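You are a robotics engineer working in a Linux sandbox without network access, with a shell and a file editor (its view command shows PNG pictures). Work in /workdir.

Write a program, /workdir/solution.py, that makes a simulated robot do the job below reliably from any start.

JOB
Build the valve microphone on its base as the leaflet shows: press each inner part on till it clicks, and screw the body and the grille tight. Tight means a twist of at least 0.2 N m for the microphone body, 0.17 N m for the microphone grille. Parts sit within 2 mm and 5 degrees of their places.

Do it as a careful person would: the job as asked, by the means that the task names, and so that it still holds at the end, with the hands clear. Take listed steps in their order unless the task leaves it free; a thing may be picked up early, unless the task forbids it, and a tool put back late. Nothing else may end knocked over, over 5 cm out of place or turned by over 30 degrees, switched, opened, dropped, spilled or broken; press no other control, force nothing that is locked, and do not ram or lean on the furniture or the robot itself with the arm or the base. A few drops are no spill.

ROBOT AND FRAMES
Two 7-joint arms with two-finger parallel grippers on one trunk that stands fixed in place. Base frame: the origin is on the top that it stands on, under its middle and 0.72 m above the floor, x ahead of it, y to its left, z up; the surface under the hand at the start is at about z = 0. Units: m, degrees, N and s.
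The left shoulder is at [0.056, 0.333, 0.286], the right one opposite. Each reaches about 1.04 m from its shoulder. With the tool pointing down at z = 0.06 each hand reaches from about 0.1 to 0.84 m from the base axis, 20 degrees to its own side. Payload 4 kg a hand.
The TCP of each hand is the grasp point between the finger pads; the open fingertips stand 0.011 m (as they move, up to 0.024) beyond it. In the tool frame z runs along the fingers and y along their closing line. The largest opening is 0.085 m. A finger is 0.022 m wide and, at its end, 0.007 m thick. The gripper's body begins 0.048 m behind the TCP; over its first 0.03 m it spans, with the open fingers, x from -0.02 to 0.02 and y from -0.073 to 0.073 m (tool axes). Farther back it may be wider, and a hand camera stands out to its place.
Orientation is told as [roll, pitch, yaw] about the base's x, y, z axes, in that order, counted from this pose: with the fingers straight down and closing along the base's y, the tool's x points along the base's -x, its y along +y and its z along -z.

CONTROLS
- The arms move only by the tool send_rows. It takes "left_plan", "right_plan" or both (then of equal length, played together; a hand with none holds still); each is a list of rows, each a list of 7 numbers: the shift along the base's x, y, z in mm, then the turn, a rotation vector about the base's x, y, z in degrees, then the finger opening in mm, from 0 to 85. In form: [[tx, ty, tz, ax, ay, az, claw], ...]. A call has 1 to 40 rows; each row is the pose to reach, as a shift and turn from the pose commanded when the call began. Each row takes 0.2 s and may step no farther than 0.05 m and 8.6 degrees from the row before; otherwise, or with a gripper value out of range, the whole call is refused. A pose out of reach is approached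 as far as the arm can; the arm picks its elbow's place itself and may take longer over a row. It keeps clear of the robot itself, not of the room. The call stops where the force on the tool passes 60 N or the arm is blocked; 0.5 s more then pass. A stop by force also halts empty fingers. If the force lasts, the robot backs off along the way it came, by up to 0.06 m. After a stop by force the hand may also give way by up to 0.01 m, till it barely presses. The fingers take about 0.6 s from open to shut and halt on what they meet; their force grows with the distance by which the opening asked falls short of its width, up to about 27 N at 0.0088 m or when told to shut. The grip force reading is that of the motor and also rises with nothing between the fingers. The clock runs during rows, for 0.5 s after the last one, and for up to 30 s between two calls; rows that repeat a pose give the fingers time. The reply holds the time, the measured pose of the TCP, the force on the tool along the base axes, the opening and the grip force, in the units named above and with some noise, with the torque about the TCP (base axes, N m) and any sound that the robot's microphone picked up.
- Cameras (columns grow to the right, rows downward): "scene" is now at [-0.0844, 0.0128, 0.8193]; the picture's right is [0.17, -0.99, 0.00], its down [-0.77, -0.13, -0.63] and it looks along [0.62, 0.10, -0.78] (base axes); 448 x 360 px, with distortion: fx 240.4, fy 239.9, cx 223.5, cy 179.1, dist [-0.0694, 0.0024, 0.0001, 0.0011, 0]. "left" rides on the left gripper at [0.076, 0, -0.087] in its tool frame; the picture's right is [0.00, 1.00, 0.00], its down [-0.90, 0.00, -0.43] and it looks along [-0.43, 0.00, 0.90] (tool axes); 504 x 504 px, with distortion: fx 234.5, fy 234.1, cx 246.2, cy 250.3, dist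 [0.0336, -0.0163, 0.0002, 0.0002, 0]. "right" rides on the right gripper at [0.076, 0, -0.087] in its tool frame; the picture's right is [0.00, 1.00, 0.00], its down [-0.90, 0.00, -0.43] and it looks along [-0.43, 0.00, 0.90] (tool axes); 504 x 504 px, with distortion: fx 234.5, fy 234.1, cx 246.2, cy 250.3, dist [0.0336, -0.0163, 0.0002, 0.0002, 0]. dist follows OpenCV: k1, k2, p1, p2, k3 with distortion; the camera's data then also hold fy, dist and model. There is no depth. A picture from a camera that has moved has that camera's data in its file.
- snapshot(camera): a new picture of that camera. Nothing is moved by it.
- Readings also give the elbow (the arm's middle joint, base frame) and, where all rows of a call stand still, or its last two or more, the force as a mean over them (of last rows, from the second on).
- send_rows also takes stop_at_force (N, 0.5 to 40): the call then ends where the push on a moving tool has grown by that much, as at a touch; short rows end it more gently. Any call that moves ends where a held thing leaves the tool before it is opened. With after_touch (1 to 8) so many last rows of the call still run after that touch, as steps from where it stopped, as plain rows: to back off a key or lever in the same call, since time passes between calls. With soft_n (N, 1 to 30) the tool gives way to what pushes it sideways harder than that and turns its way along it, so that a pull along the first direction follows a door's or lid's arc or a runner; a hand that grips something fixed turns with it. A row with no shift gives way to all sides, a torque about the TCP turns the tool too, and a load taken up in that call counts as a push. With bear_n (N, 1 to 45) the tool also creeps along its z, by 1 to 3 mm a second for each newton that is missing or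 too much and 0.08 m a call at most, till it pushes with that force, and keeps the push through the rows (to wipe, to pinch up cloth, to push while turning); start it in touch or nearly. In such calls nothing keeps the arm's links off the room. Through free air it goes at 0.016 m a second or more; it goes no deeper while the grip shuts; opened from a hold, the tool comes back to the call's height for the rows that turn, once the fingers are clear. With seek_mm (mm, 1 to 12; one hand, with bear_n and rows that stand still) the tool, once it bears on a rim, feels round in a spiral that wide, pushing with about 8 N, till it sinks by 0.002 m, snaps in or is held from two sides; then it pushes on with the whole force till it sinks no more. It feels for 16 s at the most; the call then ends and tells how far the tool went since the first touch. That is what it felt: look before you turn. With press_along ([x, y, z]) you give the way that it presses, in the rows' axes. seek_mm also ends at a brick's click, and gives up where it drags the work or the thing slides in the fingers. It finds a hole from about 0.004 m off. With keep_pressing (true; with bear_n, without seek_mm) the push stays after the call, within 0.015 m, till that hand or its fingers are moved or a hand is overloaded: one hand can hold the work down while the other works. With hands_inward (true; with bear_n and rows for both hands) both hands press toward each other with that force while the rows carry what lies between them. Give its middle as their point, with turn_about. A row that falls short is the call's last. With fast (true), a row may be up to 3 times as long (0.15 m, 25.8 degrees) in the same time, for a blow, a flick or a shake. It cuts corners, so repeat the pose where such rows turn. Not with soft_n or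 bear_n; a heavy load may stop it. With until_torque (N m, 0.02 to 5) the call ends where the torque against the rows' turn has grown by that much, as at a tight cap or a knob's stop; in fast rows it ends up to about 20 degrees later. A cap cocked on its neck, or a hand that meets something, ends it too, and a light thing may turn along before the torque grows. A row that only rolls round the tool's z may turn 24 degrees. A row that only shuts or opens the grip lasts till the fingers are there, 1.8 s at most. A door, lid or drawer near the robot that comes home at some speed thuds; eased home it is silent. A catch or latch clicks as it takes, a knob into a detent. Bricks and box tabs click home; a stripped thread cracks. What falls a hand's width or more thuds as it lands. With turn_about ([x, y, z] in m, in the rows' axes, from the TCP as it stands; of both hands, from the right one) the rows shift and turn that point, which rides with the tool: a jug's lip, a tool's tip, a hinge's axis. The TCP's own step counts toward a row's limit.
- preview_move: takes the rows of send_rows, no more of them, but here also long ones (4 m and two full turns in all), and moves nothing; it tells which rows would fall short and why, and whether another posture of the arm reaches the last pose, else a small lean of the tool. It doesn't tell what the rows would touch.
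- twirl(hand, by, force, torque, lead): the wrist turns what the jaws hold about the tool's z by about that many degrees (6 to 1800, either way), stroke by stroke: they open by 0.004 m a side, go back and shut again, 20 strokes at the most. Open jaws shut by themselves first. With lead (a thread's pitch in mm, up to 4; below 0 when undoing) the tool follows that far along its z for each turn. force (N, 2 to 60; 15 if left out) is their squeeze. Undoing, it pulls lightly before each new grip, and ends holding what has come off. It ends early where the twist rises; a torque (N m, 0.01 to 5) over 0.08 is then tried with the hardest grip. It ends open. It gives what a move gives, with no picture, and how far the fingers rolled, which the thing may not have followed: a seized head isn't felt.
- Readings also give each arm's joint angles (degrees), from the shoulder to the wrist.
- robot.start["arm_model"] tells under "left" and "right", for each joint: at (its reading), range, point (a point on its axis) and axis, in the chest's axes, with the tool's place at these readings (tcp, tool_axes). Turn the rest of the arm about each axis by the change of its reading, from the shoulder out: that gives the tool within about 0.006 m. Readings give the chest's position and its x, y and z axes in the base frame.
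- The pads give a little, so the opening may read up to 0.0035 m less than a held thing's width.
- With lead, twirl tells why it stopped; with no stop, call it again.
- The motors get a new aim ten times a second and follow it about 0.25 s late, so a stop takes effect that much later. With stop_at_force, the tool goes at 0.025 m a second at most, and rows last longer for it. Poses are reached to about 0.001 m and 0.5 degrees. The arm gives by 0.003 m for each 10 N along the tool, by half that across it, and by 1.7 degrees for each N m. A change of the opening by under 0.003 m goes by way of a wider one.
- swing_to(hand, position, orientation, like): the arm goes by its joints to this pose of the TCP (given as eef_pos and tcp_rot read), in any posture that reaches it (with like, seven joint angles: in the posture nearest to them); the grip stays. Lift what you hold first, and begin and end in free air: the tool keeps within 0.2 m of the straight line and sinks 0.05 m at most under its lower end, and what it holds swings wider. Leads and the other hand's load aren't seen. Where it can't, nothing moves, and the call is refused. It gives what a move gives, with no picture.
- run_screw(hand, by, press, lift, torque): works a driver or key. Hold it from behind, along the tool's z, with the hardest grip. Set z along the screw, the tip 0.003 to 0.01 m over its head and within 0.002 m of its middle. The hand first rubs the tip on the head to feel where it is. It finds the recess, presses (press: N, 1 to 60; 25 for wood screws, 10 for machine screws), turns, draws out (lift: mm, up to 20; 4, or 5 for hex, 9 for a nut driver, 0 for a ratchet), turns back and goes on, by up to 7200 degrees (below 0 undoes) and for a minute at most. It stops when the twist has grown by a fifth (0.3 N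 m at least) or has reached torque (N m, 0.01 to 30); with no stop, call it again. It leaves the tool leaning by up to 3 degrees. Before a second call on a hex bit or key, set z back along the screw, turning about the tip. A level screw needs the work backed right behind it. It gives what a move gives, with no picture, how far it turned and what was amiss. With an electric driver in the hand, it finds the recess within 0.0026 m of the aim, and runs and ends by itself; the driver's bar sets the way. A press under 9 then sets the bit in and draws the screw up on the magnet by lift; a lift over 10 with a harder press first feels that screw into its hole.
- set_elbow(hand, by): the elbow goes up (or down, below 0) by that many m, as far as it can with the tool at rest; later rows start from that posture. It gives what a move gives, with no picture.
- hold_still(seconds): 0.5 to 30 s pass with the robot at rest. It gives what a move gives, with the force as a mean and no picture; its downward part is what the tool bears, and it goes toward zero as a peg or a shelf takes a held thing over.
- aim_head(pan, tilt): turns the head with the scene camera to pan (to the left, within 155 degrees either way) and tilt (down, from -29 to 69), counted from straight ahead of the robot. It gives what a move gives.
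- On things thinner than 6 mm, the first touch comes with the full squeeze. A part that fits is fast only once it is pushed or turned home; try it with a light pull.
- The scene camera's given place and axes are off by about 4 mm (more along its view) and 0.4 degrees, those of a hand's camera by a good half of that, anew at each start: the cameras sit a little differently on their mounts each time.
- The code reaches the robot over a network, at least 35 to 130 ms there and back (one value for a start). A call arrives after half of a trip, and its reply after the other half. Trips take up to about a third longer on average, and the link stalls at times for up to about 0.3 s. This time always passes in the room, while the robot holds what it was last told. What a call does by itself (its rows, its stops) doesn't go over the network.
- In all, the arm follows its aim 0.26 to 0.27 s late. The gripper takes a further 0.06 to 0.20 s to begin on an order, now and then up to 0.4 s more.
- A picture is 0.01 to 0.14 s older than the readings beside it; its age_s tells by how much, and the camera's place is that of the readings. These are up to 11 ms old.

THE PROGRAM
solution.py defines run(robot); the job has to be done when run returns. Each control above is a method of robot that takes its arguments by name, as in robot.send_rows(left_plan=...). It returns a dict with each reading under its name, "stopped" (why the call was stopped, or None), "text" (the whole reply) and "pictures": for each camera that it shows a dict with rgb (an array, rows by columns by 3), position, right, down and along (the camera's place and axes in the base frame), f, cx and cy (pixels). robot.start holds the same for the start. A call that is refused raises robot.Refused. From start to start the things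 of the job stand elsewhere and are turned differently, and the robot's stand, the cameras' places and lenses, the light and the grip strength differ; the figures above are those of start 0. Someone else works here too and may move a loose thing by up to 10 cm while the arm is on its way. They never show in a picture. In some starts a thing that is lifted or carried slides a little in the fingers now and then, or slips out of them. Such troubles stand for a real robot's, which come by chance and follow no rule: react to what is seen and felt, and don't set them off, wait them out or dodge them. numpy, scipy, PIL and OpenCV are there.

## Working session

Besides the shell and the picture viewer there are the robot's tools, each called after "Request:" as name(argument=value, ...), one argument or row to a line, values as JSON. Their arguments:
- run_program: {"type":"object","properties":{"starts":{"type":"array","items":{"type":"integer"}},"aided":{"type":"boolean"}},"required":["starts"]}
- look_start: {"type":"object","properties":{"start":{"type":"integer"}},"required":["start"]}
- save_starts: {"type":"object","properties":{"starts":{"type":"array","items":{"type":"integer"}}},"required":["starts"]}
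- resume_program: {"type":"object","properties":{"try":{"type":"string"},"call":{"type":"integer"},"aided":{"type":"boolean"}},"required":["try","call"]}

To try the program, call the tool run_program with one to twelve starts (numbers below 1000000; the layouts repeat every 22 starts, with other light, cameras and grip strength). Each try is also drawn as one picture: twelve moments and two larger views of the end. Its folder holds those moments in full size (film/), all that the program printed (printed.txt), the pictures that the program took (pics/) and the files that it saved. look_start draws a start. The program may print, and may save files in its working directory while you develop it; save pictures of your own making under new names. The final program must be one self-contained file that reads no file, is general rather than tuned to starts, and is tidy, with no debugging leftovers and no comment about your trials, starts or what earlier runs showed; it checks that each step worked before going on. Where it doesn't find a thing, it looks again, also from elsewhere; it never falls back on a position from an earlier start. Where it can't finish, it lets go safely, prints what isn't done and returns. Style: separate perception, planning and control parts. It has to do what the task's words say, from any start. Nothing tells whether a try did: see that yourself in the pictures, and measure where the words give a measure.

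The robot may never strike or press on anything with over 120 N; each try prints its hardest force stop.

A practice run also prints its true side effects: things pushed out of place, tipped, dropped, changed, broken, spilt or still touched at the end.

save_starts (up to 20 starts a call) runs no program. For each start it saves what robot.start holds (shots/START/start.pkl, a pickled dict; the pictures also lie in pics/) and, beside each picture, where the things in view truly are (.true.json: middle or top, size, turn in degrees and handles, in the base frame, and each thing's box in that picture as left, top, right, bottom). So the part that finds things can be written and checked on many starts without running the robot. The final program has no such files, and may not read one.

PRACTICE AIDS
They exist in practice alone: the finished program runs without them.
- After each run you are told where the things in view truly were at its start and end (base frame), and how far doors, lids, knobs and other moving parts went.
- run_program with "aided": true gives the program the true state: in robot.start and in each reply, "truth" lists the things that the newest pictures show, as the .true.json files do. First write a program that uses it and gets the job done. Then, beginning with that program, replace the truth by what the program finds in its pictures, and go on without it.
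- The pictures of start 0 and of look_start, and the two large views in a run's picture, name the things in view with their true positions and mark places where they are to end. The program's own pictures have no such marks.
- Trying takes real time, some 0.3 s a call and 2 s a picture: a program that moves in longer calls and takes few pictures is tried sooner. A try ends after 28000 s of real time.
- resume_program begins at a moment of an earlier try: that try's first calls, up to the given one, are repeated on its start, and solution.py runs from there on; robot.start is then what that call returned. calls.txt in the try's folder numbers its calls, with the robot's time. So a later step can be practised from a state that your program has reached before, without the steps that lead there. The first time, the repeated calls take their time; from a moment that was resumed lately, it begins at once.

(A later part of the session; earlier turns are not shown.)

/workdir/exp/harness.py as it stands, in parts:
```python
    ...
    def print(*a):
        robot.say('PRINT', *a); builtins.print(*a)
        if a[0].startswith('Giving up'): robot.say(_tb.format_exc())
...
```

Request:
run_program(
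  starts=[208,216,217,218,219,220,221,222,223,224,225,226],
  aided=true,
)

```text
start 208: the program ran to its end; ended at 901 s after 399 calls; force stops 0; side effects: none; picture: runs/026_start208/film.png
truly, at the start (base frame, m): microphone base middle [0.599, 0.225, 0.018], turned 173.0 degrees; output transformer middle [0.607, 0.073, 0.017], turned -61.0 degrees; round circuit board middle [0.724, 0.08, 0.01], turned -139.0 degrees; microphone valve middle [0.922, 0.252, 0.027], turned 31.0 degrees; valve damper middle [0.907, 0.068, 0.017], turned -88.0 degrees; microphone body middle [0.135, 0.001, 0.057], turned -25.0 degrees; capsule mount middle [0.363, 0.139, 0.011], turned 163.0 degrees; microphone capsule middle [0.128, 0.177, 0.024], turned -61.0 degrees; microphone grille middle [0.193, 0.132, 0.046], turned -14.0 degrees; microphone leaflet middle [0.586, -0.201, 0.133], turned 178.0 degrees; microphone shell board middle [0.218, 0.143, 0.01], turned 178.0 degrees
truly, at the end (base frame, m): microphone base middle [0.599, 0.224, 0.018], turned 171.0 degrees; microphone body middle [0.599, 0.224, 0.082], turned -52.0 degrees; microphone grille middle [0.599, 0.224, 0.166], turned -7.0 degrees
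Trying again: the microphone grille slipped out of the fingers.
The microphone is built.

start 216: the program ran to its end; ended at 933 s after 386 calls; force stops 0; side effects: none; picture: runs/026_start216/film.png
truly, at the start (base frame, m): microphone base middle [0.409, 0.228, 0.018], turned -17.0 degrees; output transformer middle [0.727, 0.246, 0.017], turned -4.0 degrees; round circuit board middle [0.88, 0.078, 0.01], turned 171.0 degrees; microphone valve middle [0.51, 0.023, 0.027], turned 92.0 degrees; valve damper middle [0.384, 0.081, 0.008], turned 150.0 degrees; microphone body middle [-0.018, 0.169, 0.057], turned 31.0 degrees; capsule mount middle [0.154, 0.254, 0.015], turned -54.0 degrees; microphone capsule middle [0.371, -0.002, 0.024], turned -151.0 degrees; microphone grille middle [0.295, 0.018, 0.037], turned 83.0 degrees; microphone leaflet middle [0.532, -0.194, 0.133], turned 180.0 degrees; microphone shell board middle [0.128, 0.148, 0.01], turned -173.0 degrees
truly, at the end (base frame, m): microphone base middle [0.41, 0.228, 0.018], turned -17.0 degrees; microphone body middle [0.41, 0.228, 0.082], turned 170.0 degrees; microphone grille middle [0.41, 0.228, 0.166], turned 131.0 degrees
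The microphone is built.

start 217: the program ran to its end; ended at 889 s after 394 calls; force stops 0; side effects: none; picture: runs/026_start217/film.png
truly, at the start (base frame, m): microphone base middle [0.523, 0.129, 0.018], turned -178.0 degrees; output transformer middle [0.505, -0.137, 0.017], turned -79.0 degrees; round circuit board middle [0.359, -0.126, 0.019], turned 79.0 degrees; microphone valve middle [0.351, -0.045, 0.027], turned -144.0 degrees; valve damper middle [0.273, -0.228, 0.014], turned 96.0 degrees; microphone body middle [0.887, 0.238, 0.057], turned 81.0 degrees; capsule mount middle [0.734, 0.432, 0.017], turned -4.0 degrees; microphone capsule middle [0.597, 0.396, 0.024], turned -101.0 degrees; microphone grille middle [0.792, 0.098, 0.037], turned -12.0 degrees; microphone leaflet middle [0.246, 0.227, 0.133], turned 36.0 degrees; microphone insides board middle [0.276, -0.12, 0.009], turned 45.0 degrees
truly, at the end (base frame, m): microphone base middle [0.523, 0.129, 0.018], turned -178.0 degrees; microphone body middle [0.523, 0.129, 0.082], turned -138.0 degrees; microphone grille middle [0.523, 0.129, 0.166], turned 10.0 degrees
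The microphone is built.

start 218: the program ran to its end; ended at 954 s after 430 calls; force stops 0; side effects: none; picture: runs/026_start218/film.png
truly, at the start (base frame, m): microphone base middle [0.468, 0.063, 0.018], turned 25.0 degrees; output transformer middle [0.642, 0.124, 0.02], turned -13.0 degrees; round circuit board middle [0.891, 0.027, 0.01], turned 51.0 degrees; microphone valve middle [0.57, 0.257, 0.027], turned 21.0 degrees; valve damper middle [0.731, 0.06, 0.017], turned 146.0 degrees; microphone body middle [0.239, 0.305, 0.026], turned 159.0 degrees; capsule mount middle [0.238, 0.089, 0.011], turned -139.0 degrees; microphone capsule middle [0.312, 0.067, 0.024], turned 20.0 degrees; microphone grille middle [0.172, 0.011, 0.037], turned -72.0 degrees; microphone leaflet middle [0.495, -0.173, 0.133], turned 177.0 degrees; microphone shell board middle [0.125, 0.138, 0.01], turned -180.0 degrees; microphone insides board middle [0.74, 0.13, 0.009], turned 180.0 degrees
truly, at the end (base frame, m): microphone base middle [0.468, 0.063, 0.018], turned 25.0 degrees; microphone body middle [0.468, 0.063, 0.082], turned 145.0 degrees; microphone grille middle [0.468, 0.063, 0.166], turned -38.0 degrees
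The microphone is built.

start 219: the program ran to its end; ended at 763 s after 328 calls; force stops 0; side effects: none; picture: runs/026_start219/film.png
truly, at the start (base frame, m): microphone base middle [0.491, -0.086, 0.018], turned -93.0 degrees; output transformer middle [0.323, -0.328, 0.017], turned -101.0 degrees; round circuit board middle [0.559, -0.306, 0.01], turned 141.0 degrees; microphone valve middle [0.529, -0.449, 0.027], turned -30.0 degrees; valve damper middle [0.351, -0.234, 0.008], turned 77.0 degrees; microphone body middle [0.402, 0.042, 0.057], turned 168.0 degrees; capsule mount middle [0.496, 0.116, 0.016], turned 60.0 degrees; microphone capsule middle [0.543, 0.051, 0.024], turned -133.0 degrees; microphone grille middle [0.375, 0.266, 0.046], turned 58.0 degrees; microphone shell board middle [0.423, 0.203, 0.01], turned 74.0 degrees; microphone insides board middle [0.432, -0.444, 0.009], turned 91.0 degrees; microphone leaflet middle [0.184, -0.047, 0.133], turned 87.0 degrees
truly, at the end (base frame, m): microphone base middle [0.491, -0.086, 0.018], turned -93.0 degrees; microphone body middle [0.491, -0.086, 0.082], turned 173.0 degrees; microphone grille middle [0.491, -0.086, 0.166], turned 30.0 degrees
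The microphone is built.

start 220: the program ran to its end; ended at 821 s after 376 calls; force stops 0; side effects: vmic tube on the floor; picture: runs/026_start220/film.png
truly, at the start (base frame, m): microphone base middle [0.583, 0.27, 0.018], turned -2.0 degrees; output transformer middle [0.83, 0.319, 0.017], turned -167.0 degrees; round circuit board middle [0.77, 0.173, 0.01], turned 152.0 degrees; valve damper middle [0.595, 0.018, 0.008], turned 131.0 degrees; microphone body middle [0.399, 0.327, 0.057], turned -36.0 degrees; capsule mount middle [0.338, 0.236, 0.011], turned 136.0 degrees; microphone capsule middle [0.341, 0.127, 0.033], turned 45.0 degrees; microphone grille middle [0.367, 0.053, 0.046], turned -142.0 degrees; microphone shell board middle [0.342, 0.122, 0.01], turned -176.0 degrees
truly, at the end (base frame, m): microphone base middle [0.583, 0.27, 0.018], turned -2.0 degrees; round circuit board middle [0.583, 0.27, 0.062], turned -179.0 degrees; valve damper middle [0.583, 0.27, 0.114], turned 168.0 degrees; microphone body middle [-0.069, 0.448, -0.694], turned 159.0 degrees; capsule mount middle [0.338, 0.236, 0.011], turned 136.0 degrees; microphone capsule middle [0.341, 0.127, 0.033], turned 45.0 degrees; microphone grille middle [0.367, 0.053, 0.046], turned -142.0 degrees
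Trying again: the microphone body slipped out of the fingers.
Giving up: the microphone body is not to be found.
Not mounted: microphone body, capsule mount, microphone capsule, microphone grille.

start 221: the program ran to its end; ended at 922 s after 415 calls; force stops 0; side effects: none; picture: runs/026_start221/film.png
truly, at the start (base frame, m): microphone base middle [0.489, 0.2, 0.018], turned 112.0 degrees; output transformer middle [0.667, 0.131, 0.017], turned -173.0 degrees; round circuit board middle [0.748, 0.176, 0.019], turned -156.0 degrees; microphone valve middle [0.799, 0.278, 0.027], turned 128.0 degrees; valve damper middle [0.944, 0.135, 0.008], turned -37.0 degrees; microphone body middle [0.394, 0.049, 0.057], turned -35.0 degrees; capsule mount middle [0.264, 0.019, 0.011], turned -77.0 degrees; microphone capsule middle [0.31, 0.19, 0.024], turned -113.0 degrees; microphone grille middle [0.201, 0.281, 0.037], turned 111.0 degrees; microphone leaflet middle [0.609, -0.194, 0.133], turned 179.0 degrees; microphone shell board middle [0.219, 0.126, 0.01], turned 180.0 degrees
truly, at the end (base frame, m): microphone base middle [0.489, 0.2, 0.018], turned 112.0 degrees; microphone body middle [0.489, 0.2, 0.082], turned -35.0 degrees; microphone grille middle [0.489, 0.2, 0.166], turned 88.0 degrees
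Trying again: the output transformer slipped out of the fingers.
The microphone is built.

start 222: the program ran to its end; ended at 760 s after 345 calls; force stops 0; side effects: none; picture: runs/026_start222/film.png
truly, at the start (base frame, m): microphone base middle [0.575, -0.097, 0.018], turned -174.0 degrees; output transformer middle [0.457, -0.514, 0.017], turned 119.0 degrees; round circuit board middle [0.453, -0.415, 0.019], turned -72.0 degrees; microphone valve middle [0.456, -0.25, 0.027], turned -173.0 degrees; valve damper middle [0.386, -0.416, 0.012], turned -110.0 degrees; microphone body middle [0.349, 0.029, 0.057], turned 134.0 degrees; capsule mount middle [0.46, 0.152, 0.02], turned -11.0 degrees; microphone capsule middle [0.341, 0.255, 0.024], turned 56.0 degrees; microphone grille middle [0.595, 0.158, 0.037], turned -87.0 degrees; microphone insides board middle [0.48, -0.39, 0.009], turned 90.0 degrees; microphone shell board middle [0.48, 0.23, 0.01], turned 90.0 degrees; microphone leaflet middle [0.178, -0.045, 0.133], turned 86.0 degrees
truly, at the end (base frame, m): microphone base middle [0.575, -0.097, 0.018], turned -174.0 degrees; microphone valve middle [0.575, -0.097, 0.091], turned -173.0 degrees; microphone body middle [0.575, -0.097, 0.082], turned 123.0 degrees; capsule mount middle [0.575, -0.097, 0.143], turned -26.0 degrees; microphone capsule middle [0.575, -0.097, 0.169], turned 6.0 degrees; microphone grille middle [0.575, -0.097, 0.166], turned -113.0 degrees
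The microphone is built.

start 223: the program ran to its end; ended at 1082 s after 458 calls; force stops 0; side effects: none; picture: runs/026_start223/film.png
truly, at the start (base frame, m): microphone base middle [0.189, 0.127, 0.018], turned 25.0 degrees; output transformer middle [0.184, 0.501, 0.015], turned -5.0 degrees; round circuit board middle [0.311, 0.526, 0.01], turned 38.0 degrees; microphone valve middle [0.177, 0.315, 0.036], turned -105.0 degrees; valve damper middle [0.13, 0.272, 0.008], turned 161.0 degrees; microphone body middle [0.297, -0.253, 0.066], turned 39.0 degrees; capsule mount middle [0.076, -0.237, 0.011], turned 46.0 degrees; microphone capsule middle [0.143, -0.347, 0.024], turned 100.0 degrees; microphone grille middle [0.224, -0.037, 0.037], turned 171.0 degrees; microphone leaflet middle [0.547, 0.13, 0.133], turned -95.0 degrees; microphone insides board middle [0.22, 0.39, 0.009], turned -90.0 degrees; microphone shell board middle [0.213, -0.226, 0.01], turned -89.0 degrees
truly, at the end (base frame, m): microphone base middle [0.189, 0.128, 0.018], turned 23.0 degrees; microphone body middle [0.189, 0.128, 0.082], turned 86.0 degrees; microphone grille middle [0.189, 0.128, 0.166], turned 177.0 degrees
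The microphone is built.

start 224: the program ran to its end; ended at 801 s after 355 calls; force stops 0; side effects: none; picture: runs/026_start224/film.png
truly, at the start (base frame, m): microphone base middle [0.509, -0.021, 0.018], turned 67.0 degrees; output transformer middle [0.276, -0.249, 0.02], turned -29.0 degrees; round circuit board middle [0.12, -0.141, 0.014], turned 47.0 degrees; microphone valve middle [0.331, -0.225, 0.027], turned -24.0 degrees; valve damper middle [0.402, 0.086, 0.008], turned -63.0 degrees; microphone body middle [0.684, 0.264, 0.066], turned -41.0 degrees; capsule mount middle [0.699, 0.182, 0.02], turned -58.0 degrees; microphone capsule middle [0.461, 0.201, 0.024], turned -28.0 degrees; microphone grille middle [0.538, 0.165, 0.037], turned 148.0 degrees; microphone leaflet middle [0.224, 0.207, 0.133], turned 44.0 degrees; microphone shell board middle [0.692, 0.263, 0.01], turned 27.0 degrees; microphone insides board middle [0.239, -0.15, 0.009], turned 44.0 degrees
truly, at the end (base frame, m): microphone base middle [0.509, -0.022, 0.018], turned 67.0 degrees; microphone body middle [0.509, -0.022, 0.082], turned -82.0 degrees; microphone grille middle [0.509, -0.022, 0.166], turned 122.0 degrees
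The microphone is built.

start 225: the program ran to its end; ended at 808 s after 348 calls; force stops 0; side effects: none; picture: runs/026_start225/film.png
truly, at the start (base frame, m): microphone base middle [0.473, 0.116, 0.018], turned 177.0 degrees; output transformer middle [0.272, -0.142, 0.026], turned -62.0 degrees; round circuit board middle [0.371, 0.005, 0.01], turned 123.0 degrees; microphone valve middle [0.298, 0.079, 0.027], turned -143.0 degrees; valve damper middle [0.482, -0.206, 0.008], turned 127.0 degrees; microphone body middle [0.8, 0.233, 0.057], turned -20.0 degrees; capsule mount middle [0.794, 0.377, 0.015], turned 31.0 degrees; microphone capsule middle [0.675, 0.129, 0.024], turned 92.0 degrees; microphone grille middle [0.627, 0.204, 0.037], turned 66.0 degrees; microphone leaflet middle [0.279, 0.283, 0.133], turned 51.0 degrees; microphone shell board middle [0.703, 0.324, 0.01], turned 47.0 degrees; microphone insides board middle [0.246, -0.147, 0.009], turned 37.0 degrees
truly, at the end (base frame, m): microphone base middle [0.473, 0.116, 0.018], turned 178.0 degrees; microphone body middle [0.473, 0.116, 0.082], turned -50.0 degrees; microphone grille middle [0.473, 0.116, 0.166], turned 40.0 degrees
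The microphone is built.

start 226: the program ran to its end; ended at 713 s after 304 calls; force stops 0; side effects: none; picture: runs/026_start226/film.png
truly, at the start (base frame, m): microphone base middle [0.596, 0.131, 0.018], turned 4.0 degrees; output transformer middle [0.67, -0.002, 0.017], turned -41.0 degrees; round circuit board middle [0.765, 0.288, 0.01], turned 116.0 degrees; microphone valve middle [0.578, 0.019, 0.027], turned -60.0 degrees; valve damper middle [0.734, 0.132, 0.008], turned -110.0 degrees; microphone body middle [0.351, 0.258, 0.057], turned 176.0 degrees; capsule mount middle [0.173, -0.01, 0.011], turned 133.0 degrees; microphone capsule middle [0.1, 0.155, 0.024], turned -162.0 degrees; microphone grille middle [0.498, 0.299, 0.037], turned 60.0 degrees; microphone leaflet middle [0.541, -0.181, 0.133], turned -167.0 degrees; microphone shell board middle [0.22, 0.13, 0.01], turned 180.0 degrees
truly, at the end (base frame, m): microphone base middle [0.596, 0.131, 0.018], turned 3.0 degrees; microphone body middle [0.596, 0.131, 0.082], turned 161.0 degrees; microphone grille middle [0.596, 0.131, 0.166], turned 34.0 degrees
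The microphone is built.
```

```bash
cd /workdir; for r in 026_start220 026_start208 025_start212 026_start221; do echo "== $r"; n=$(grep -n "slipped out" runs/$r/log.txt | head -1 | cut -d: -f1); sed -n "$((n-8)),$((n+9))p" runs/$r/log.txt | cut -c1-330; done
```

```text
== 026_start220
251 snapshot left pre microphone body
# settle body True [1.09] err=[0.0, -0.1, -0.5] tilt 0/0
252 t=496.0  l 10x[1.0,0.0,-32.9,0.0,0.0,0.0,76.0] {'stop_at_force': 3.0} p=[0.3995,0.3265,0.1123] r=[0.0,0.1,-179.7] F=[0.3,-0.8,0.3] M=[-0.01,-0.02,-0.05] o=0.0766 q=[0,22,-1,122,0,36,-1] 
253 t=498.0  l 7x[-0.5,0.3,-23.8,0.0,0.0,0.0,76.0] {'stop_at_force': 3.0} p=[0.3994,0.3265,0.0886] r=[0.0,0.0,-179.7] F=[0.8,0.0,0.1] M=[0.0,0.0,0.0] o=0.0766 q=[0,25,-1,124,1,31,-1] 
254 t=499.7  l 3x[0.0,0.0,0.0,0.0,0.0,0.0,42.0]  p=[0.3995,0.3269,0.0888] r=[0.0,0.1,-179.7] F=[-0.2,-0.4,-0.1] M=[0.0,-0.01,-0.01] o=0.0514 q=[0,25,-1,124,1,31,-1] 
255 t=501.2  l 4x[0.0,0.0,30.0,0.0,0.0,0.0,42.0]  p=[0.3989,0.3268,0.1184] r=[0.0,0.1,-179.7] F=[0.3,1.1,-1.0] M=[0.02,-0.02,-0.01] o=0.0514 q=[0,21,-1,122,0,37,-1] 
256 t=504.0 swing_to l   p=[0.4979,0.33,0.2838] r=[0.0,0.1,-176.4] F=[0.3,0.1,-0.2] M=[0.01,0.0,0.01] o=0.0426 q=[0,19,0,88,0,73,-3] ['heard: thud,thud,thud','stopped (left hand): the held thing left the tool']
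257 t=505.6  l 3x[0.0,0.0,0.0,0.0,0.0,0.0,76.0]  p=[0.498,0.33,0.2838] r=[0.0,0.2,-176.4] F=[-0.6,0.0,0.1] M=[-0.03,0.03,0.0] o=0.0763 q=[0,19,0,88,0,73,-3] 
# PRINT Trying again: the microphone body slipped out of the fingers.
# LOSE body {'name': 'microphone body', 'centre': [0.399, 0.327, 0.057], 'size': [0.052, 0.052, 0.113], 'yaw': -36.0, 'tilt': 0, 'foot_top_z': [0.0, 0.113]}
258 t=512.9 swing_to l   p=[0.5478,0.27,0.186] r=[15.7,-12.8,-58.4] F=[-0.5,-0.3,0.0] M=[-0.02,0.03,0.0] o=0.0763 q=[9,20,2,110,-2,29,-129] 
259 t=514.3  l 3x[0.0,0.0,0.0,0.0,0.0,0.0,85.0]  p=[0.5478,0.27,0.186] r=[15.7,-12.8,-58.4] F=[-0.5,0.1,0.4] M=[-0.02,-0.02,-0.02] o=0.0853 q=[9,20,2,110,-2,29,-129] 
260 snapshot left base
261 t=516.6 swing_to l   p=[0.4163,0.2819,0.2948] r=[15.6,-12.8,-57.3] F=[-0.5,0.3,-0.3] M=[0.0,0.01,-0.01] o=0.0853 q=[11,-5,3,118,2,48,-134] 
262 snapshot left search
# searched 0.0s missing ['body'] hints [] unsearched 401
263 t=520.2 swing_to l   p=[0.7235,0.3237,0.302] r=[15.7,-12.6,-60.7] F=[-0.2,1.1,0.7] M=[0.0,0.0,-0.01] o=0.0853 q=[0,36,2,60,-5,64,-118] 
264 snapshot left search
== 026_start208
348 snapshot left pre microphone grille
# settle grille True [0.83] err=[-0.3, -0.5, 0.0] tilt 0/0
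349 t=734.1  l 8x[0.2,0.6,-27.7,0.0,0.0,0.0,76.0] {'stop_at_force': 3.0} p=[0.3612,0.1488,0.0793] r=[-0.1,0.0,135.1] F=[-1.0,0.7,-0.7] M=[0.02,0.02,0.0] o=0.0762 q=[31,27,0,122,0,30,14] 
350 t=736.0  l 6x[-0.1,-0.0,-19.8,0.0,0.0,0.0,76.0] {'stop_at_force': 3.0} p=[0.3613,0.1499,0.0589] r=[0.0,0.0,135.1] F=[-0.1,0.5,0.0] M=[0.01,0.03,-0.02] o=0.0762 q=[31,30,0,123,0,26,14] 
351 t=737.6  l 3x[0.0,0.0,0.0,0.0,0.0,0.0,42.0]  p=[0.3613,0.1498,0.0592] r=[-0.1,0.0,135.1] F=[1.0,0.8,0.0] M=[0.01,0.01,-0.01] o=0.0523 q=[31,30,0,123,0,26,14] 
352 t=739.0  l 4x[0.0,0.0,30.0,0.0,0.0,0.0,42.0]  p=[0.3614,0.1493,0.0903] r=[0.0,0.0,135.1] F=[0.1,-0.6,-0.4] M=[-0.02,-0.01,0.01] o=0.0516 q=[31,26,0,122,0,32,14] 
353 t=740.3 swing_to l   p=[0.3787,0.1505,0.1047] r=[0.1,0.2,137.1] F=[1.2,-0.7,2.1] M=[0.01,0.1,0.02] o=0.0427 q=[29,25,0,118,0,36,14] ['stopped (left hand): the held thing left the tool']
354 t=741.9  l 3x[0.0,0.0,0.0,0.0,0.0,0.0,76.0]  p=[0.3768,0.151,0.1034] r=[0.2,-0.1,137.1] F=[0.0,-0.6,0.0] M=[0.02,0.0,0.0] o=0.0763 q=[29,25,0,119,0,36,14] 
# PRINT Trying again: the microphone grille slipped out of the fingers.
# LOSE grille {'name': 'microphone grille', 'centre': [0.361, 0.149, 0.037], 'size': [0.052, 0.052, 0.074], 'yaw': -11.0, 'tilt': 0, 'foot_top_z': [0.0, 0.075]}
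355 t=743.4 swing_to l   p=[0.4869,0.1762,0.2219] r=[-13.3,15.1,127.1] F=[-0.3,0.5,0.3] M=[-0.02,-0.01,-0.01] o=0.0763 q=[23,13,1,113,7,35,24] 
356 t=744.9  l 3x[0.0,0.0,0.0,0.0,0.0,0.0,85.0]  p=[0.4868,0.1761,0.2218] r=[-13.3,15.1,127.1] F=[-0.5,-0.6,-0.3] M=[0.03,0.03,0.01] o=0.0852 q=[23,13,1,113,7,35,24] 
357 snapshot left base
358 t=747.7 swing_to l   p=[0.3646,0.3267,0.2756] r=[-0.1,-0.1,146.8] F=[-0.3,0.1,0.5] M=[-0.05,-0.01,0.0] o=0.0852 q=[9,2,8,111,0,67,33] 
359 snapshot left search
# searched 0.0s missing ['grille'] hints [('grille', 1.04)] unsearched 416
360 t=751.0 swing_to l   p=[0.2315,0.2021,0.1978] r=[-0.1,-0.1,65.4] F=[0.9,0.5,0.3] M=[0.01,0.03,-0.02] o=0.0852 q=[36,-4,0,133,0,51,78] 
361 snapshot left search
== 025_start212
314 t=635.5  l 3x[0.3,-0.4,-32.5,-0.3,0.1,-0.1,76.0]  p=[0.3385,0.2596,0.1058] r=[0.2,0.1,150.0] F=[0.3,0.0,0.3] M=[0.0,0.03,0.03] o=0.0764 q=[13,18,0,132,0,30,16] 
315 snapshot left pre microphone grille
# settle grille True [0.94] err=[-0.7, -0.6, 0.0] tilt 0/0
316 t=637.9  l 8x[-1.3,-0.1,-26.8,0.0,0.0,0.0,76.0] {'stop_at_force': 3.0} p=[0.3365,0.2597,0.0796] r=[0.2,0.1,150.0] F=[-1.0,-0.1,-0.3] M=[0.02,-0.02,0.01] o=0.0764 q=[14,22,0,134,0,24,16] 
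317 t=639.9  l 7x[0.7,-0.2,-20.1,0.0,0.0,0.0,76.0] {'stop_at_force': 3.0} p=[0.3368,0.26,0.0608] r=[0.2,0.1,150.0] F=[0.1,0.7,0.4] M=[0.0,-0.01,0.0] o=0.0764 q=[13,25,0,135,0,20,16] 
318 t=641.5  l 3x[0.0,0.0,0.0,0.0,0.0,0.0,42.0]  p=[0.3369,0.26,0.0611] r=[0.1,0.1,150.0] F=[0.7,-0.3,-0.3] M=[0.03,-0.06,0.0] o=0.0517 q=[14,25,0,135,0,20,16] 
319 t=642.8  l 4x[0.0,0.0,30.0,0.0,0.0,0.0,42.0]  p=[0.3357,0.2598,0.0931] r=[0.1,0.3,150.0] F=[-1.3,-0.1,6.7] M=[-0.01,0.03,0.02] o=0.0437 q=[13,20,-1,134,0,27,16] 
320 t=644.8  l 3x[0.0,0.0,0.0,0.0,0.0,0.0,76.0]  p=[0.336,0.2596,0.0929] r=[0.1,0.4,150.0] F=[-1.4,-0.2,-0.1] M=[0.05,0.02,-0.01] o=0.0764 q=[13,20,-1,134,0,27,16] 
# PRINT Trying again: the microphone grille slipped out of the fingers.
# LOSE grille {'name': 'microphone grille', 'centre': [0.338, 0.26, 0.037], 'size': [0.052, 0.052, 0.074], 'yaw': 85.0, 'tilt': 0, 'foot_top_z': [0.0, 0.075]}
321 t=646.2 swing_to l   p=[0.4604,0.2189,0.2216] r=[-13.1,15.1,132.2] F=[0.5,0.5,0.1] M=[-0.02,0.07,-0.01] o=0.0764 q=[16,8,-2,119,8,34,21] 
322 t=647.8  l 3x[0.0,0.0,0.0,0.0,0.0,0.0,85.0]  p=[0.4602,0.2192,0.2216] r=[-13.3,15.2,132.1] F=[-0.7,0.5,0.0] M=[0.01,-0.01,-0.03] o=0.085 q=[17,8,-2,119,8,33,21] 
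323 snapshot left pre microphone grille
324 t=650.5 swing_to l   p=[0.3415,0.2022,0.2908] r=[0.1,0.2,122.0] F=[-0.2,-0.6,0.4] M=[0.01,0.01,-0.01] o=0.085 q=[18,2,-6,108,0,70,34] 
325 snapshot left search
# searched 0.0s missing ['grille'] hints [('grille', 0.95)] unsearched 384
326 t=653.7 swing_to l   p=[0.2859,0.3952,0.1977] r=[-0.1,0.0,-154.3] F=[-0.1,-0.3,-0.4] M=[-0.01,0.03,-0.01] o=0.085 q=[-3,-1,13,131,0,51,-10] 
327 snapshot left search
== 026_start221
62 t=133.1  l 3x[-1.1,0.8,-48.2,0.0,0.0,0.2,54.0]  p=[0.6319,0.1996,0.0689] r=[0.0,-0.1,-179.7] F=[0.8,-0.1,0.3] M=[0.01,-0.04,0.04] o=0.0543 q=[13,51,0,73,0,56,-13] 
63 snapshot left pre output transformer
# settle transformer True [1.01] err=[-0.9, -0.1, -0.5] tilt 0/0
64 t=135.2  l 6x[0.0,0.8,-20.0,0.0,0.0,0.0,54.0] {'stop_at_force': 3.0} p=[0.6317,0.2019,0.0484] r=[0.0,0.0,-179.7] F=[-0.4,-0.3,-0.3] M=[-0.01,0.0,-0.01] o=0.0543 q=[13,52,0,74,0,54,-13] 
65 t=136.6  l 4x[0.2,-1.5,-11.2,0.0,0.0,0.0,54.0] {'stop_at_force': 3.0} p=[0.6315,0.1992,0.0384] r=[0.0,0.0,-179.7] F=[0.0,0.4,-0.8] M=[0.0,0.01,0.01] o=0.0543 q=[13,53,0,74,0,53,-13] 
66 t=138.2  l 3x[0.0,0.0,0.0,0.0,0.0,0.0,20.0]  p=[0.6316,0.1992,0.0385] r=[0.0,0.0,-179.7] F=[0.6,-1.0,0.3] M=[-0.01,0.02,0.03] o=0.0295 q=[13,53,0,74,0,53,-13] 
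67 t=139.7  l 4x[0.0,0.0,30.0,0.0,0.0,0.0,20.0]  p=[0.6315,0.2004,0.0674] r=[0.0,0.0,-179.7] F=[-0.1,0.3,-0.2] M=[0.01,-0.03,-0.01] o=0.0203 q=[13,51,0,73,0,56,-13] 
68 t=141.3  l 3x[0.0,0.0,0.0,0.0,0.0,0.0,54.0]  p=[0.6315,0.2003,0.0673] r=[0.0,0.0,-179.7] F=[0.2,-0.4,0.6] M=[-0.04,0.02,-0.01] o=0.0546 q=[13,51,0,73,0,56,-13] 
# PRINT Trying again: the output transformer slipped out of the fingers.
# LOSE transformer {'name': 'output transformer', 'centre': [0.633, 0.2, 0.017], 'size': [0.03, 0.03, 0.033], 'yaw': -172.0, 'tilt': 0, 'foot_top_z': [0.0, 0.033]}
69 t=142.5 swing_to l   p=[0.6316,0.2003,0.1182] r=[0.0,0.0,-179.7] F=[0.3,-0.4,0.3] M=[-0.03,0.0,-0.02] o=0.0546 q=[13,47,0,71,0,62,-13] 
70 t=144.8 swing_to l   p=[0.4992,0.197,0.169] r=[0.0,-25.0,163.2] F=[-0.1,-0.2,0.4] M=[0.04,0.05,0.0] o=0.0546 q=[16,46,0,68,0,91,0] 
71 t=146.4  l 3x[0.0,0.0,0.0,0.0,0.0,0.0,85.0]  p=[0.4991,0.1971,0.1692] r=[0.0,-25.1,163.2] F=[0.7,0.7,0.2] M=[0.03,0.01,0.01] o=0.0853 q=[16,46,0,68,0,91,0] 
72 snapshot left pre output transformer
73 t=148.3 swing_to l   p=[0.5281,0.0557,0.2749] r=[0.1,-0.2,167.2] F=[0.7,0.6,-0.2] M=[0.01,-0.01,0.02] o=0.0853 q=[30,34,0,66,0,81,-18] 
74 snapshot left search
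# searched 0.0s missing ['transformer'] hints [('transformer', 1.13)] unsearched 398
75 t=150.8 swing_to l   p=[0.578,0.3355,0.1777] r=[0.0,0.0,-152.8] F=[-0.6,-0.2,-0.1] M=[0.0,0.0,0.01] o=0.0853 q=[0,35,1,83,0,63,-26] 
```

View /workdir/runs/026_start220/film.png

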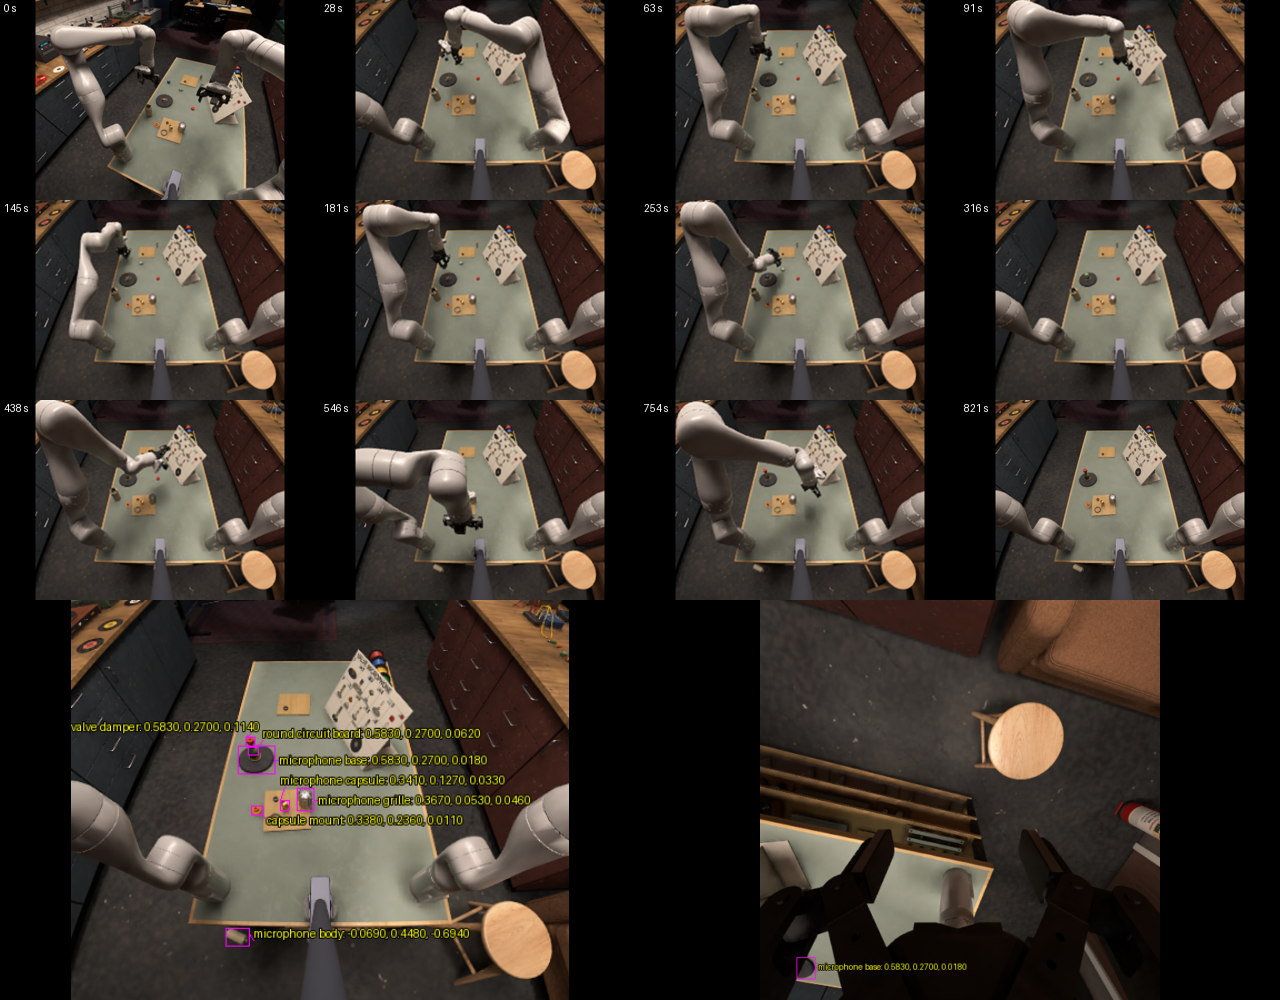

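```bash
cd /workdir && for d in runs/026_*; do echo "$(basename $d) GONE $(grep -c '# GONE' $d/log.txt) LOSE $(grep '# LOSE' $d/log.txt | awk '{printf $3" "}') refuted $(grep -c 'refuted' $d/log.txt) search $(grep -c 'snapshot .* search' $d/log.txt) seek $(grep -c seek_mm $d/log.txt) refused $(grep -c REFUSED $d/log.txt) leant $(grep -c 'leant' $d/log.txt) sounds $(grep -o 'heard: [a-z,]*' $d/log.txt | sort | uniq -c | tr -s ' \n' ' ') TOP $(grep '# TOP' $d/log.txt | awk '{printf $4" "}') $(tail -1 $d/log.txt)"; done; grep -h "# grasp" runs/026_*/log.txt | grep -v "slant 0', None" ; grep -h "settle .* False" runs/026_*/log.txt; grep -h "# held" runs/026_*/log.txt | python3 -c "
import sys,re,numpy as np
for l in sys.stdin:
    m=re.match(r'# held (\w+) err=(\[.*\]) tilt (\d+)/(\d+)',l)
    if m and (np.linalg.norm(eval(m.group(2)))>1.8 or abs(int(m.group(3))-int(m.group(4)))>2): print(l.strip())"
```

```text
026_start208 GONE 0 LOSE grille  refuted 2 search 7 seek 0 refused 0 leant 0 sounds  6 heard: snap  TOP 0.0 0.3 -0.2 0.1 0.2 0.2 -0.4 -0.2  # cpu 24.9
026_start216 GONE 0 LOSE  refuted 0 search 5 seek 0 refused 0 leant 0 sounds  6 heard: snap  TOP 0.1 0.5 -0.2 0.0 0.2 0.0 -0.6 -0.3  # cpu 50.9
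026_start217 GONE 0 LOSE  refuted 4 search 5 seek 0 refused 0 leant 0 sounds  6 heard: snap  TOP 0.2 0.3 -0.3 0.1 0.4 0.3 -0.6 -0.1  # cpu 28.6
026_start218 GONE 2 LOSE damper  refuted 0 search 10 seek 0 refused 1 leant 0 sounds  6 heard: snap  TOP 0.3 0.3 -0.1 0.1 0.2 0.5 -0.5 -0.2  # cpu 28.9
026_start219 GONE 0 LOSE  refuted 3 search 4 seek 2 refused 0 leant 0 sounds  6 heard: snap  TOP 0.0 0.5 -0.4 0.0 0.1 0.2 -0.6 -0.4  # cpu 24.2
026_start220 GONE 0 LOSE body  refuted 4 search 55 seek 0 refused 0 leant 0 sounds  4 heard: snap 1 heard: thud,thud,thud  TOP 0.0 0.5 -0.3 -0.1  # cpu 128.4
026_start221 GONE 2 LOSE transformer transformer  refuted 2 search 11 seek 0 refused 0 leant 0 sounds  6 heard: snap  TOP 0.1 0.5 -0.2 -0.1 0.4 0.4 -0.6 -0.2  # cpu 25.7
026_start222 GONE 0 LOSE grille  refuted 4 search 5 seek 0 refused 0 leant 0 sounds  6 heard: snap  TOP 0.1 0.4 -0.4 0.2 -0.0 0.2 -0.5 -0.2  # cpu 32.2
026_start223 GONE 0 LOSE  refuted 1 search 6 seek 1 refused 0 leant 0 sounds  6 heard: snap  TOP 0.3 0.5 -0.2 -0.2 0.3 0.1 -0.8 -0.1  # cpu 34.8
026_start224 GONE 0 LOSE  refuted 1 search 6 seek 0 refused 0 leant 0 sounds  6 heard: snap  TOP -0.1 0.4 -0.4 0.1 0.2 0.3 -0.6 -0.3  # cpu 24.6
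026_start225 GONE 0 LOSE  refuted 0 search 4 seek 0 refused 0 leant 0 sounds  6 heard: snap  TOP 0.1 0.3 -0.4 0.1 0.3 0.5 -0.5 -0.1  # cpu 18.5
026_start226 GONE 0 LOSE  refuted 5 search 4 seek 0 refused 0 leant 0 sounds  6 heard: snap  TOP 0.0 0.2 -0.3 0.1 0.4 0.1 -0.6 -0.3  # cpu 24.6
# grasp ('left', 2.5, 0.021, 0.045, 'slant 30', [0.66, 0.06, 0.0], 0.0) 0.1s
# grasp ('left', 5.3, 0.029, 0.053, 'slant 30', [0.63, 0.03, 0.0], 0.0) 0.0s
# grasp ('left', 5.5, 0.012, 0.036, 'slant 30', None, 0.0) 0.1s
# grasp ('left', 1.6, 0.052, 0.076, 'slant 15', [0.36, 0.15, 0.0], 0.0) 0.1s
# grasp ('left', 4.7, 0.023, 0.047, 'slant 30', [0.66, 0.27, 0.0], 0.0) 0.1s
# grasp ('left', 3.0, 0.052, 0.076, 'slant 15', [0.18, -0.06, 0.0], 0.0) 0.3s
# grasp ('right', 7.7, 0.041, 0.065, 'slant 30', [0.24, 0.3, 0.0], 0.0) 0.1s
# grasp ('left', 3.2, 0.029, 0.053, 'slant 15', [0.36, -0.24, 0.0], 0.0) 0.1s
# grasp ('left', 3.4, 0.052, 0.076, 'slant 30', [0.69, 0.18, 0.0], 0.0) 0.3s
# grasp ('left', 4.3, 0.041, 0.065, 'slant 30', [0.69, 0.51, 0.0], 0.0) 0.0s
# grasp ('left', 2.0, 0.052, 0.076, 'slant 15', [0.69, 0.15, 0.0], 0.0) 0.2s
# grasp ('left', 0.7, 0.03, 0.054, 'slant 0', [0.69, 0.27, 0.0], 0.0) 0.1s
# grasp ('left', 6.2, 0.023, 0.047, 'slant 30', [0.63, 0.03, 0.0], 0.0) 0.1s
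# grasp ('left', 3.2, 0.029, 0.053, 'slant 15', [0.6, 0.21, 0.0], 0.0) 0.1s
# grasp ('left', 4.1, 0.052, 0.076, 'slant 45', [0.57, 0.24, 0.0], 0.0) 0.1s
# grasp ('left', 3.4, 0.019, 0.043, 'slant 0', [0.57, 0.18, 0.0], 0.0) 0.1s
# grasp ('left', 1.7, 0.03, 0.054, 'slant 15', [0.72, 0.33, 0.0], 0.0) 0.1s
# grasp ('left', 3.8, 0.023, 0.047, 'slant 15', [0.69, 0.15, 0.0], 0.0) 0.0s
# grasp ('left', 8.0, 0.021, 0.045, 'slant 60', [0.66, 0.12, 0.0], 0.0) 0.1s
# grasp ('left', 1.7, 0.021, 0.045, 'slant 15', [0.69, 0.27, 0.0], 0.0) 0.1s
# grasp ('left', 5.5, 0.029, 0.053, 'slant 45', [0.69, 0.21, 0.0], 0.0) 0.1s
# grasp ('left', 2.1, 0.052, 0.076, 'slant 30', [0.36, 0.06, 0.0], 0.0) 0.1s
# grasp ('right', 3.3, 0.029, 0.053, 'slant 15', [0.45, -0.24, 0.0], 0.0) 0.1s
# grasp ('right', 1.8, 0.052, 0.076, 'slant 15', [0.54, 0.09, 0.0], 0.0) 0.1s
# grasp ('left', 4.4, 0.03, 0.054, 'slant 70', [0.57, -0.27, 0.0], 0.0) 0.1s
# grasp ('left', 2.5, 0.023, 0.047, 'slant 0', [0.33, 0.15, 0.0], 0.0) 0.1s
# grasp ('right', 1.7, 0.021, 0.045, 'slant 15', [0.33, 0.27, 0.0], 0.0) 0.3s
# grasp ('right', 1.9, 0.021, 0.045, 'slant 15', [0.33, 0.27, 0.0], 0.0) 0.6s
# grasp ('right', 4.3, 0.029, 0.053, 'slant 15', [0.33, 0.27, 0.0], 0.0) 0.5s
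# grasp ('left', 6.0, 0.041, 0.065, 'slant 15', [0.36, -0.18, 0.0], 0.0) 0.4s
# grasp ('left', 5.0, 0.034, 0.058, 'slant 15', None, 0.0) 0.4s
# grasp ('right', 1.1, 0.03, 0.054, 'slant 0', [0.45, -0.21, 0.0], 0.0) 0.1s
# grasp ('left', 7.1, 0.023, 0.047, 'slant 30', [0.33, -0.03, 0.0], 0.0) 0.1s
# grasp ('left', 2.4, 0.052, 0.076, 'slant 15', [0.63, 0.0, 0.0], 0.0) 0.3s
# grasp ('left', 4.6, 0.041, 0.065, 'slant 30', [0.54, 0.27, 0.0], 0.0) 0.1s
# grasp ('left', 4.3, 0.034, 0.058, 'slant 30', None, 0.0) 0.1s
# held body err=[-1.1, 0.4, 3.6] tilt 0/1
# held capsule err=[-0.2, -0.4, 1.1] tilt 47/44
# held board err=[0.7, 0.3, 2.4] tilt 0/0
# held body err=[1.8, -0.7, 3.7] tilt 0/1
# held body err=[-0.4, -0.4, 5.6] tilt 0/1
# held capsule err=[0.1, 0.7, 3.0] tilt 0/0
# held grille err=[-1.5, 0.5, 21.5] tilt 0/2
# held grille err=[0.4, 0.2, 3.3] tilt 0/0
# held board err=[0.8, 0.3, 3.0] tilt 0/0
# held mount err=[-0.3, 0.3, 3.0] tilt 0/1
# held body err=[-0.4, -0.2, 2.8] tilt 0/0
```

```bash
cd /workdir && f=$(grep -l "held grille err=\[-1.5, 0.5, 21.5\]" runs/026_*/log.txt); echo $f; n=$(grep -n "held grille err=\[-1.5, 0.5, 21.5\]" $f | cut -d: -f1); sed -n "$((n-9)),$((n+30))p" $f | cut -c1-480; python3 - <<'E'
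import glob,re,numpy as np
Z=[]
for f in sorted(glob.glob('runs/01[6-9]_*/log.txt')+glob.glob('runs/02*/log.txt')):
    seen=set()
    for l in open(f):
        m=re.match(r'# held (\w+) err=(\[.*\]) tilt (\d+)/(\d+)',l)
        if m and m.group(1) not in seen:
            seen.add(m.group(1)); Z.append((eval(m.group(2))[2],m.group(1)))
print(len(Z),sorted(z for z in Z if z[0]>1.8))
E
```

```text
runs/026_start219/log.txt
301 snapshot left pre microphone grille
# settle grille True [1.03] err=[-1.6, 0.3, 0.0] tilt 0/0
302 t=633.3  l 9x[1.4,-0.5,-28.0,0.0,0.0,0.0,76.0] {'stop_at_force': 3.0} p=[0.3748,0.2654,0.0876] r=[-0.3,-0.2,165.0] F=[-0.2,0.5,0.3] M=[0.0,-0.01,0.0] o=0.0761 q=[11,24,-1,127,1,29,2] 
303 t=635.1  l 6x[-1.0,0.7,-19.1,0.0,0.0,0.0,76.0] {'stop_at_force': 3.0} p=[0.3741,0.2664,0.0686] r=[-0.3,-0.2,165.0] F=[-0.1,-0.4,0.0] M=[0.01,0.03,0.0] o=0.0761 q=[11,26,-1,128,2,25,2] 
304 t=636.7  l 3x[0.0,0.0,0.0,0.0,0.0,0.0,42.0]  p=[0.3742,0.2665,0.0688] r=[-0.4,-0.1,165.0] F=[1.1,0.6,0.7] M=[0.0,-0.01,0.0] o=0.0519 q=[11,26,-1,128,2,25,2] 
305 t=638.1  l 4x[0.0,0.0,30.0,0.0,0.0,0.0,42.0]  p=[0.3738,0.2659,0.0989] r=[-0.3,-0.2,165.0] F=[-0.1,0.3,-0.2] M=[-0.02,0.0,0.02] o=0.0519 q=[11,22,-1,127,1,32,2] 
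306 t=641.0 swing_to l   p=[0.441,0.1096,0.2904] r=[-0.1,0.1,148.2] F=[-0.2,-0.1,-1.6] M=[-0.01,-0.02,0.01] o=0.0519 q=[30,19,0,86,0,74,2] 
307 t=643.5 swing_to l   p=[0.4898,-0.0867,0.2763] r=[0.1,-0.3,134.9] F=[-0.5,-0.8,-0.1] M=[0.0,0.01,0.03] o=0.0519 q=[44,43,-1,49,0,89,1] 
308 snapshot left base
# held grille err=[-1.5, 0.5, 21.5] tilt 0/2
# settle base True [1.09] err=[0.2, -0.5, -0.5] tilt 0/0
309 t=645.8  l 8x[0.8,-0.1,-33.5,0.0,0.0,0.0,42.0] {'stop_at_force': 3.0} p=[0.491,-0.0866,0.2427] r=[0.1,-0.3,135.0] F=[-0.8,-0.1,-0.5] M=[-0.01,-0.04,-0.04] o=0.0519 q=[43,43,-1,54,1,83,1] 
310 t=647.8  l 8x[-0.4,-0.2,-33.9,0.0,0.0,0.0,42.0] {'stop_at_force': 3.0} p=[0.4905,-0.087,0.2189] r=[0.1,-0.3,135.0] F=[-0.5,0.1,0.1] M=[0.03,0.0,0.03] o=0.0519 q=[43,44,-1,57,1,79,1] ['stopped in row 7 (left hand): the force on the tool changed by as much as was asked']
311 t=649.0  l 7x[0.1,0.2,-10.1,0.0,0.0,0.0,42.0] {'stop_at_force': 3.0} p=[0.4904,-0.0872,0.2182] r=[0.1,-0.3,135.0] F=[0.1,-0.1,-1.2] M=[-0.02,0.06,0.0] o=0.0519 q=[43,44,-1,57,1,79,1] ['stopped in row 3 (left hand): the force on the tool changed by as much as was asked']
312 t=650.2  l 3x[0.0,0.0,0.0,0.0,0.0,0.0,42.0] {'bear_n': 6} p=[0.4902,-0.086,0.2138] r=[0.2,-0.1,135.0] F=[-1.6,3.0,2.8] M=[-0.05,0.17,0.03] o=0.0515 q=[43,44,-1,58,1,78,1] 
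313 t=659.0 twirl l  {'by': 180,'force': 20,'torque': 0.26,'lead': 1.5} p=[0.4908,-0.0875,0.2123] r=[0.2,-0.1,-44.9] F=[-0.1,0.1,0.2] M=[-0.01,-0.03,-0.02] o=0.0649 q=[27,50,-43,57,32,83,163] ['fingers rolled: 180.0','strokes: 2']
314 snapshot left base
315 t=660.2  l 2x[-0.6,1.3,0.0,0.0,0.0,0.0,64.9]  p=[0.49,-0.0857,0.2119] r=[0.2,-0.1,-44.9] F=[-0.1,-0.7,-0.1] M=[-0.02,-0.02,0.0] o=0.0649 q=[27,50,-43,58,32,82,163] 
316 t=718.9 twirl l  {'by': 720,'force': 20,'torque': 0.26,'lead': 1.5} p=[0.4908,-0.0862,0.2099] r=[0.0,-0.3,-44.8] F=[-0.2,-0.7,0.1] M=[-0.01,-0.04,0.01] o=0.0649 q=[26,50,-44,58,33,82,162] ['fingers rolled: 720.0','strokes: 5']
317 snapshot left base
318 t=745.3 twirl l  {'by': 720,'force': 20,'torque': 0.26,'lead': 1.5} p=[0.4901,-0.0862,0.2097] r=[-0.4,-0.2,19.7] F=[0.5,0.6,0.1] M=[0.04,-0.01,0.0] o=0.0649 q=[31,47,-31,59,22,79,103] ['fingers rolled: 143.0','strokes: 3','stopped: the twist at the wrist rose to the torque asked for']
319 t=746.5  l 3x[0.0,0.0,0.0,0.0,0.0,0.0,68.0]  p=[0.4901,-0.0862,0.2096] r=[-0.4,-0.2,19.7] F=[-0.4,-0.4,0.4] M=[0.0,0.05,-0.02] o=0.0673 q=[31,47,-31,59,22,79,103] 
320 t=747.6  l 3x[0.0,0.0,38.4,0.0,0.0,0.0,68.0]  p=[0.4901,-0.0867,0.2478] r=[-0.4,-0.2,19.7] F=[-0.1,-0.8,-0.1] M=[-0.03,0.01,-0.01] o=0.0673 q=[32,46,-31,54,22,85,104] 
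321 t=749.4  l 3x[0.0,0.0,0.0,0.0,0.0,0.0,0.0]  p=[0.4902,-0.0867,0.2476] r=[-0.4,-0.2,19.7] F=[-0.3,0.3,0.7] M=[0.01,-0.02,-0.04] o=0.0001 q=[32,46,-31,54,22,85,104] 
322 t=750.4  l 2x[-0.1,0.5,-5.5,0.3,0.3,-0.0,0.0]  p=[0.4904,-0.0859,0.2426] r=[0.0,0.0,19.7] F=[-0.1,-1.0,-0.1] M=[-0.02,0.0,0.03] o=0.0001 q=[31,46,-31,54,22,85,104] 
323 t=753.1  l 12x[-0.3,-0.3,-20.5,0.0,0.0,0.0,0.0] {'stop_at_force': 3.0} p=[0.4898,-0.0859,0.2267] r=[0.0,0.0,19.7] F=[-0.4,0.7,0.8] M=[-0.03,0.04,0.02] o=0.0001 q=[31,47,-31,56,22,82,104] ['stopped in row 11 (left hand): the force on the tool changed by as much as was asked']
324 t=754.3  l 4x[0.3,-0.3,-4.6,0.0,0.0,0.0,0.0] {'stop_at_force': 3.0} p=[0.4898,-0.086,0.2267] r=[0.0,0.0,19.7] F=[0.7,0.4,0.3] M=[0.04,-0.03,0.02] o=0.0001 q=[31,47,-31,56,22,82,104] ['stopped in row 3 (left hand): the force on the tool changed by as much as was asked']
325 t=755.3  l 2x[0.3,-0.2,30.4,0.0,0.0,-0.0,0.0]  p=[0.4892,-0.0861,0.2574] r=[0.0,0.0,19.7] F=[-0.4,-0.4,-0.1] M=[-0.02,-0.01,-0.01] o=0.0001 q=[32,46,-31,52,22,87,104] 
# TOP grille -0.4
326 t=758.4 swing_to l   p=[0.5485,0.4654,0.3427] r=[-2.0,1.4,137.4] F=[-0.5,-0.6,0.1] M=[0.02,-0.02,0.0] o=0.0001 q=[-16,25,0,67,0,85,58] 
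327 t=762.1 swing_to l   p=[0.1633,0.716,0.3941] r=[0.1,5.1,-105.0] F=[-1.4,0.0,-0.2] M=[-0.01,-0.04,-0.01] o=0.0001 q=[-75,8,0,82,0,85,0] 
328 t=763.0 swing_to r   p=[0.1636,-0.7161,0.3944] r=[-0.1,5.0,104.9] F=[-0.9,0.0,0.5] M=[0.03,0.04,-0.01] o=0.0854 q=[-74,8,2,82,0,85,0] 
# PRINT The microphone is built.
# cpu 24.2
451 [(2.1, 'transformer'), (2.2, 'valve'), (2.4, 'board'), (2.6, 'body'), (2.6, 'valve'), (2.8, 'body'), (2.8, 'mount'), (2.9, 'capsule'), (3.0, 'board'), (3.0, 'capsule'), (3.0, 'mount'), (3.3, 'body'), (3.3, 'grille'), (3.4, 'board'), (3.6, 'body'), (3.7, 'body'), (4.0, 'capsule'), (4.2, 'body'), (4.2, 'capsule'), (4.2, 'capsule'), (4.4, 'transformer'), (5.4, 'grille'), (5.6, 'body'), (6.1, 'capsule'), (11.0, 'body'), (11.6, 'capsule'), (21.5, 'grille')]
```

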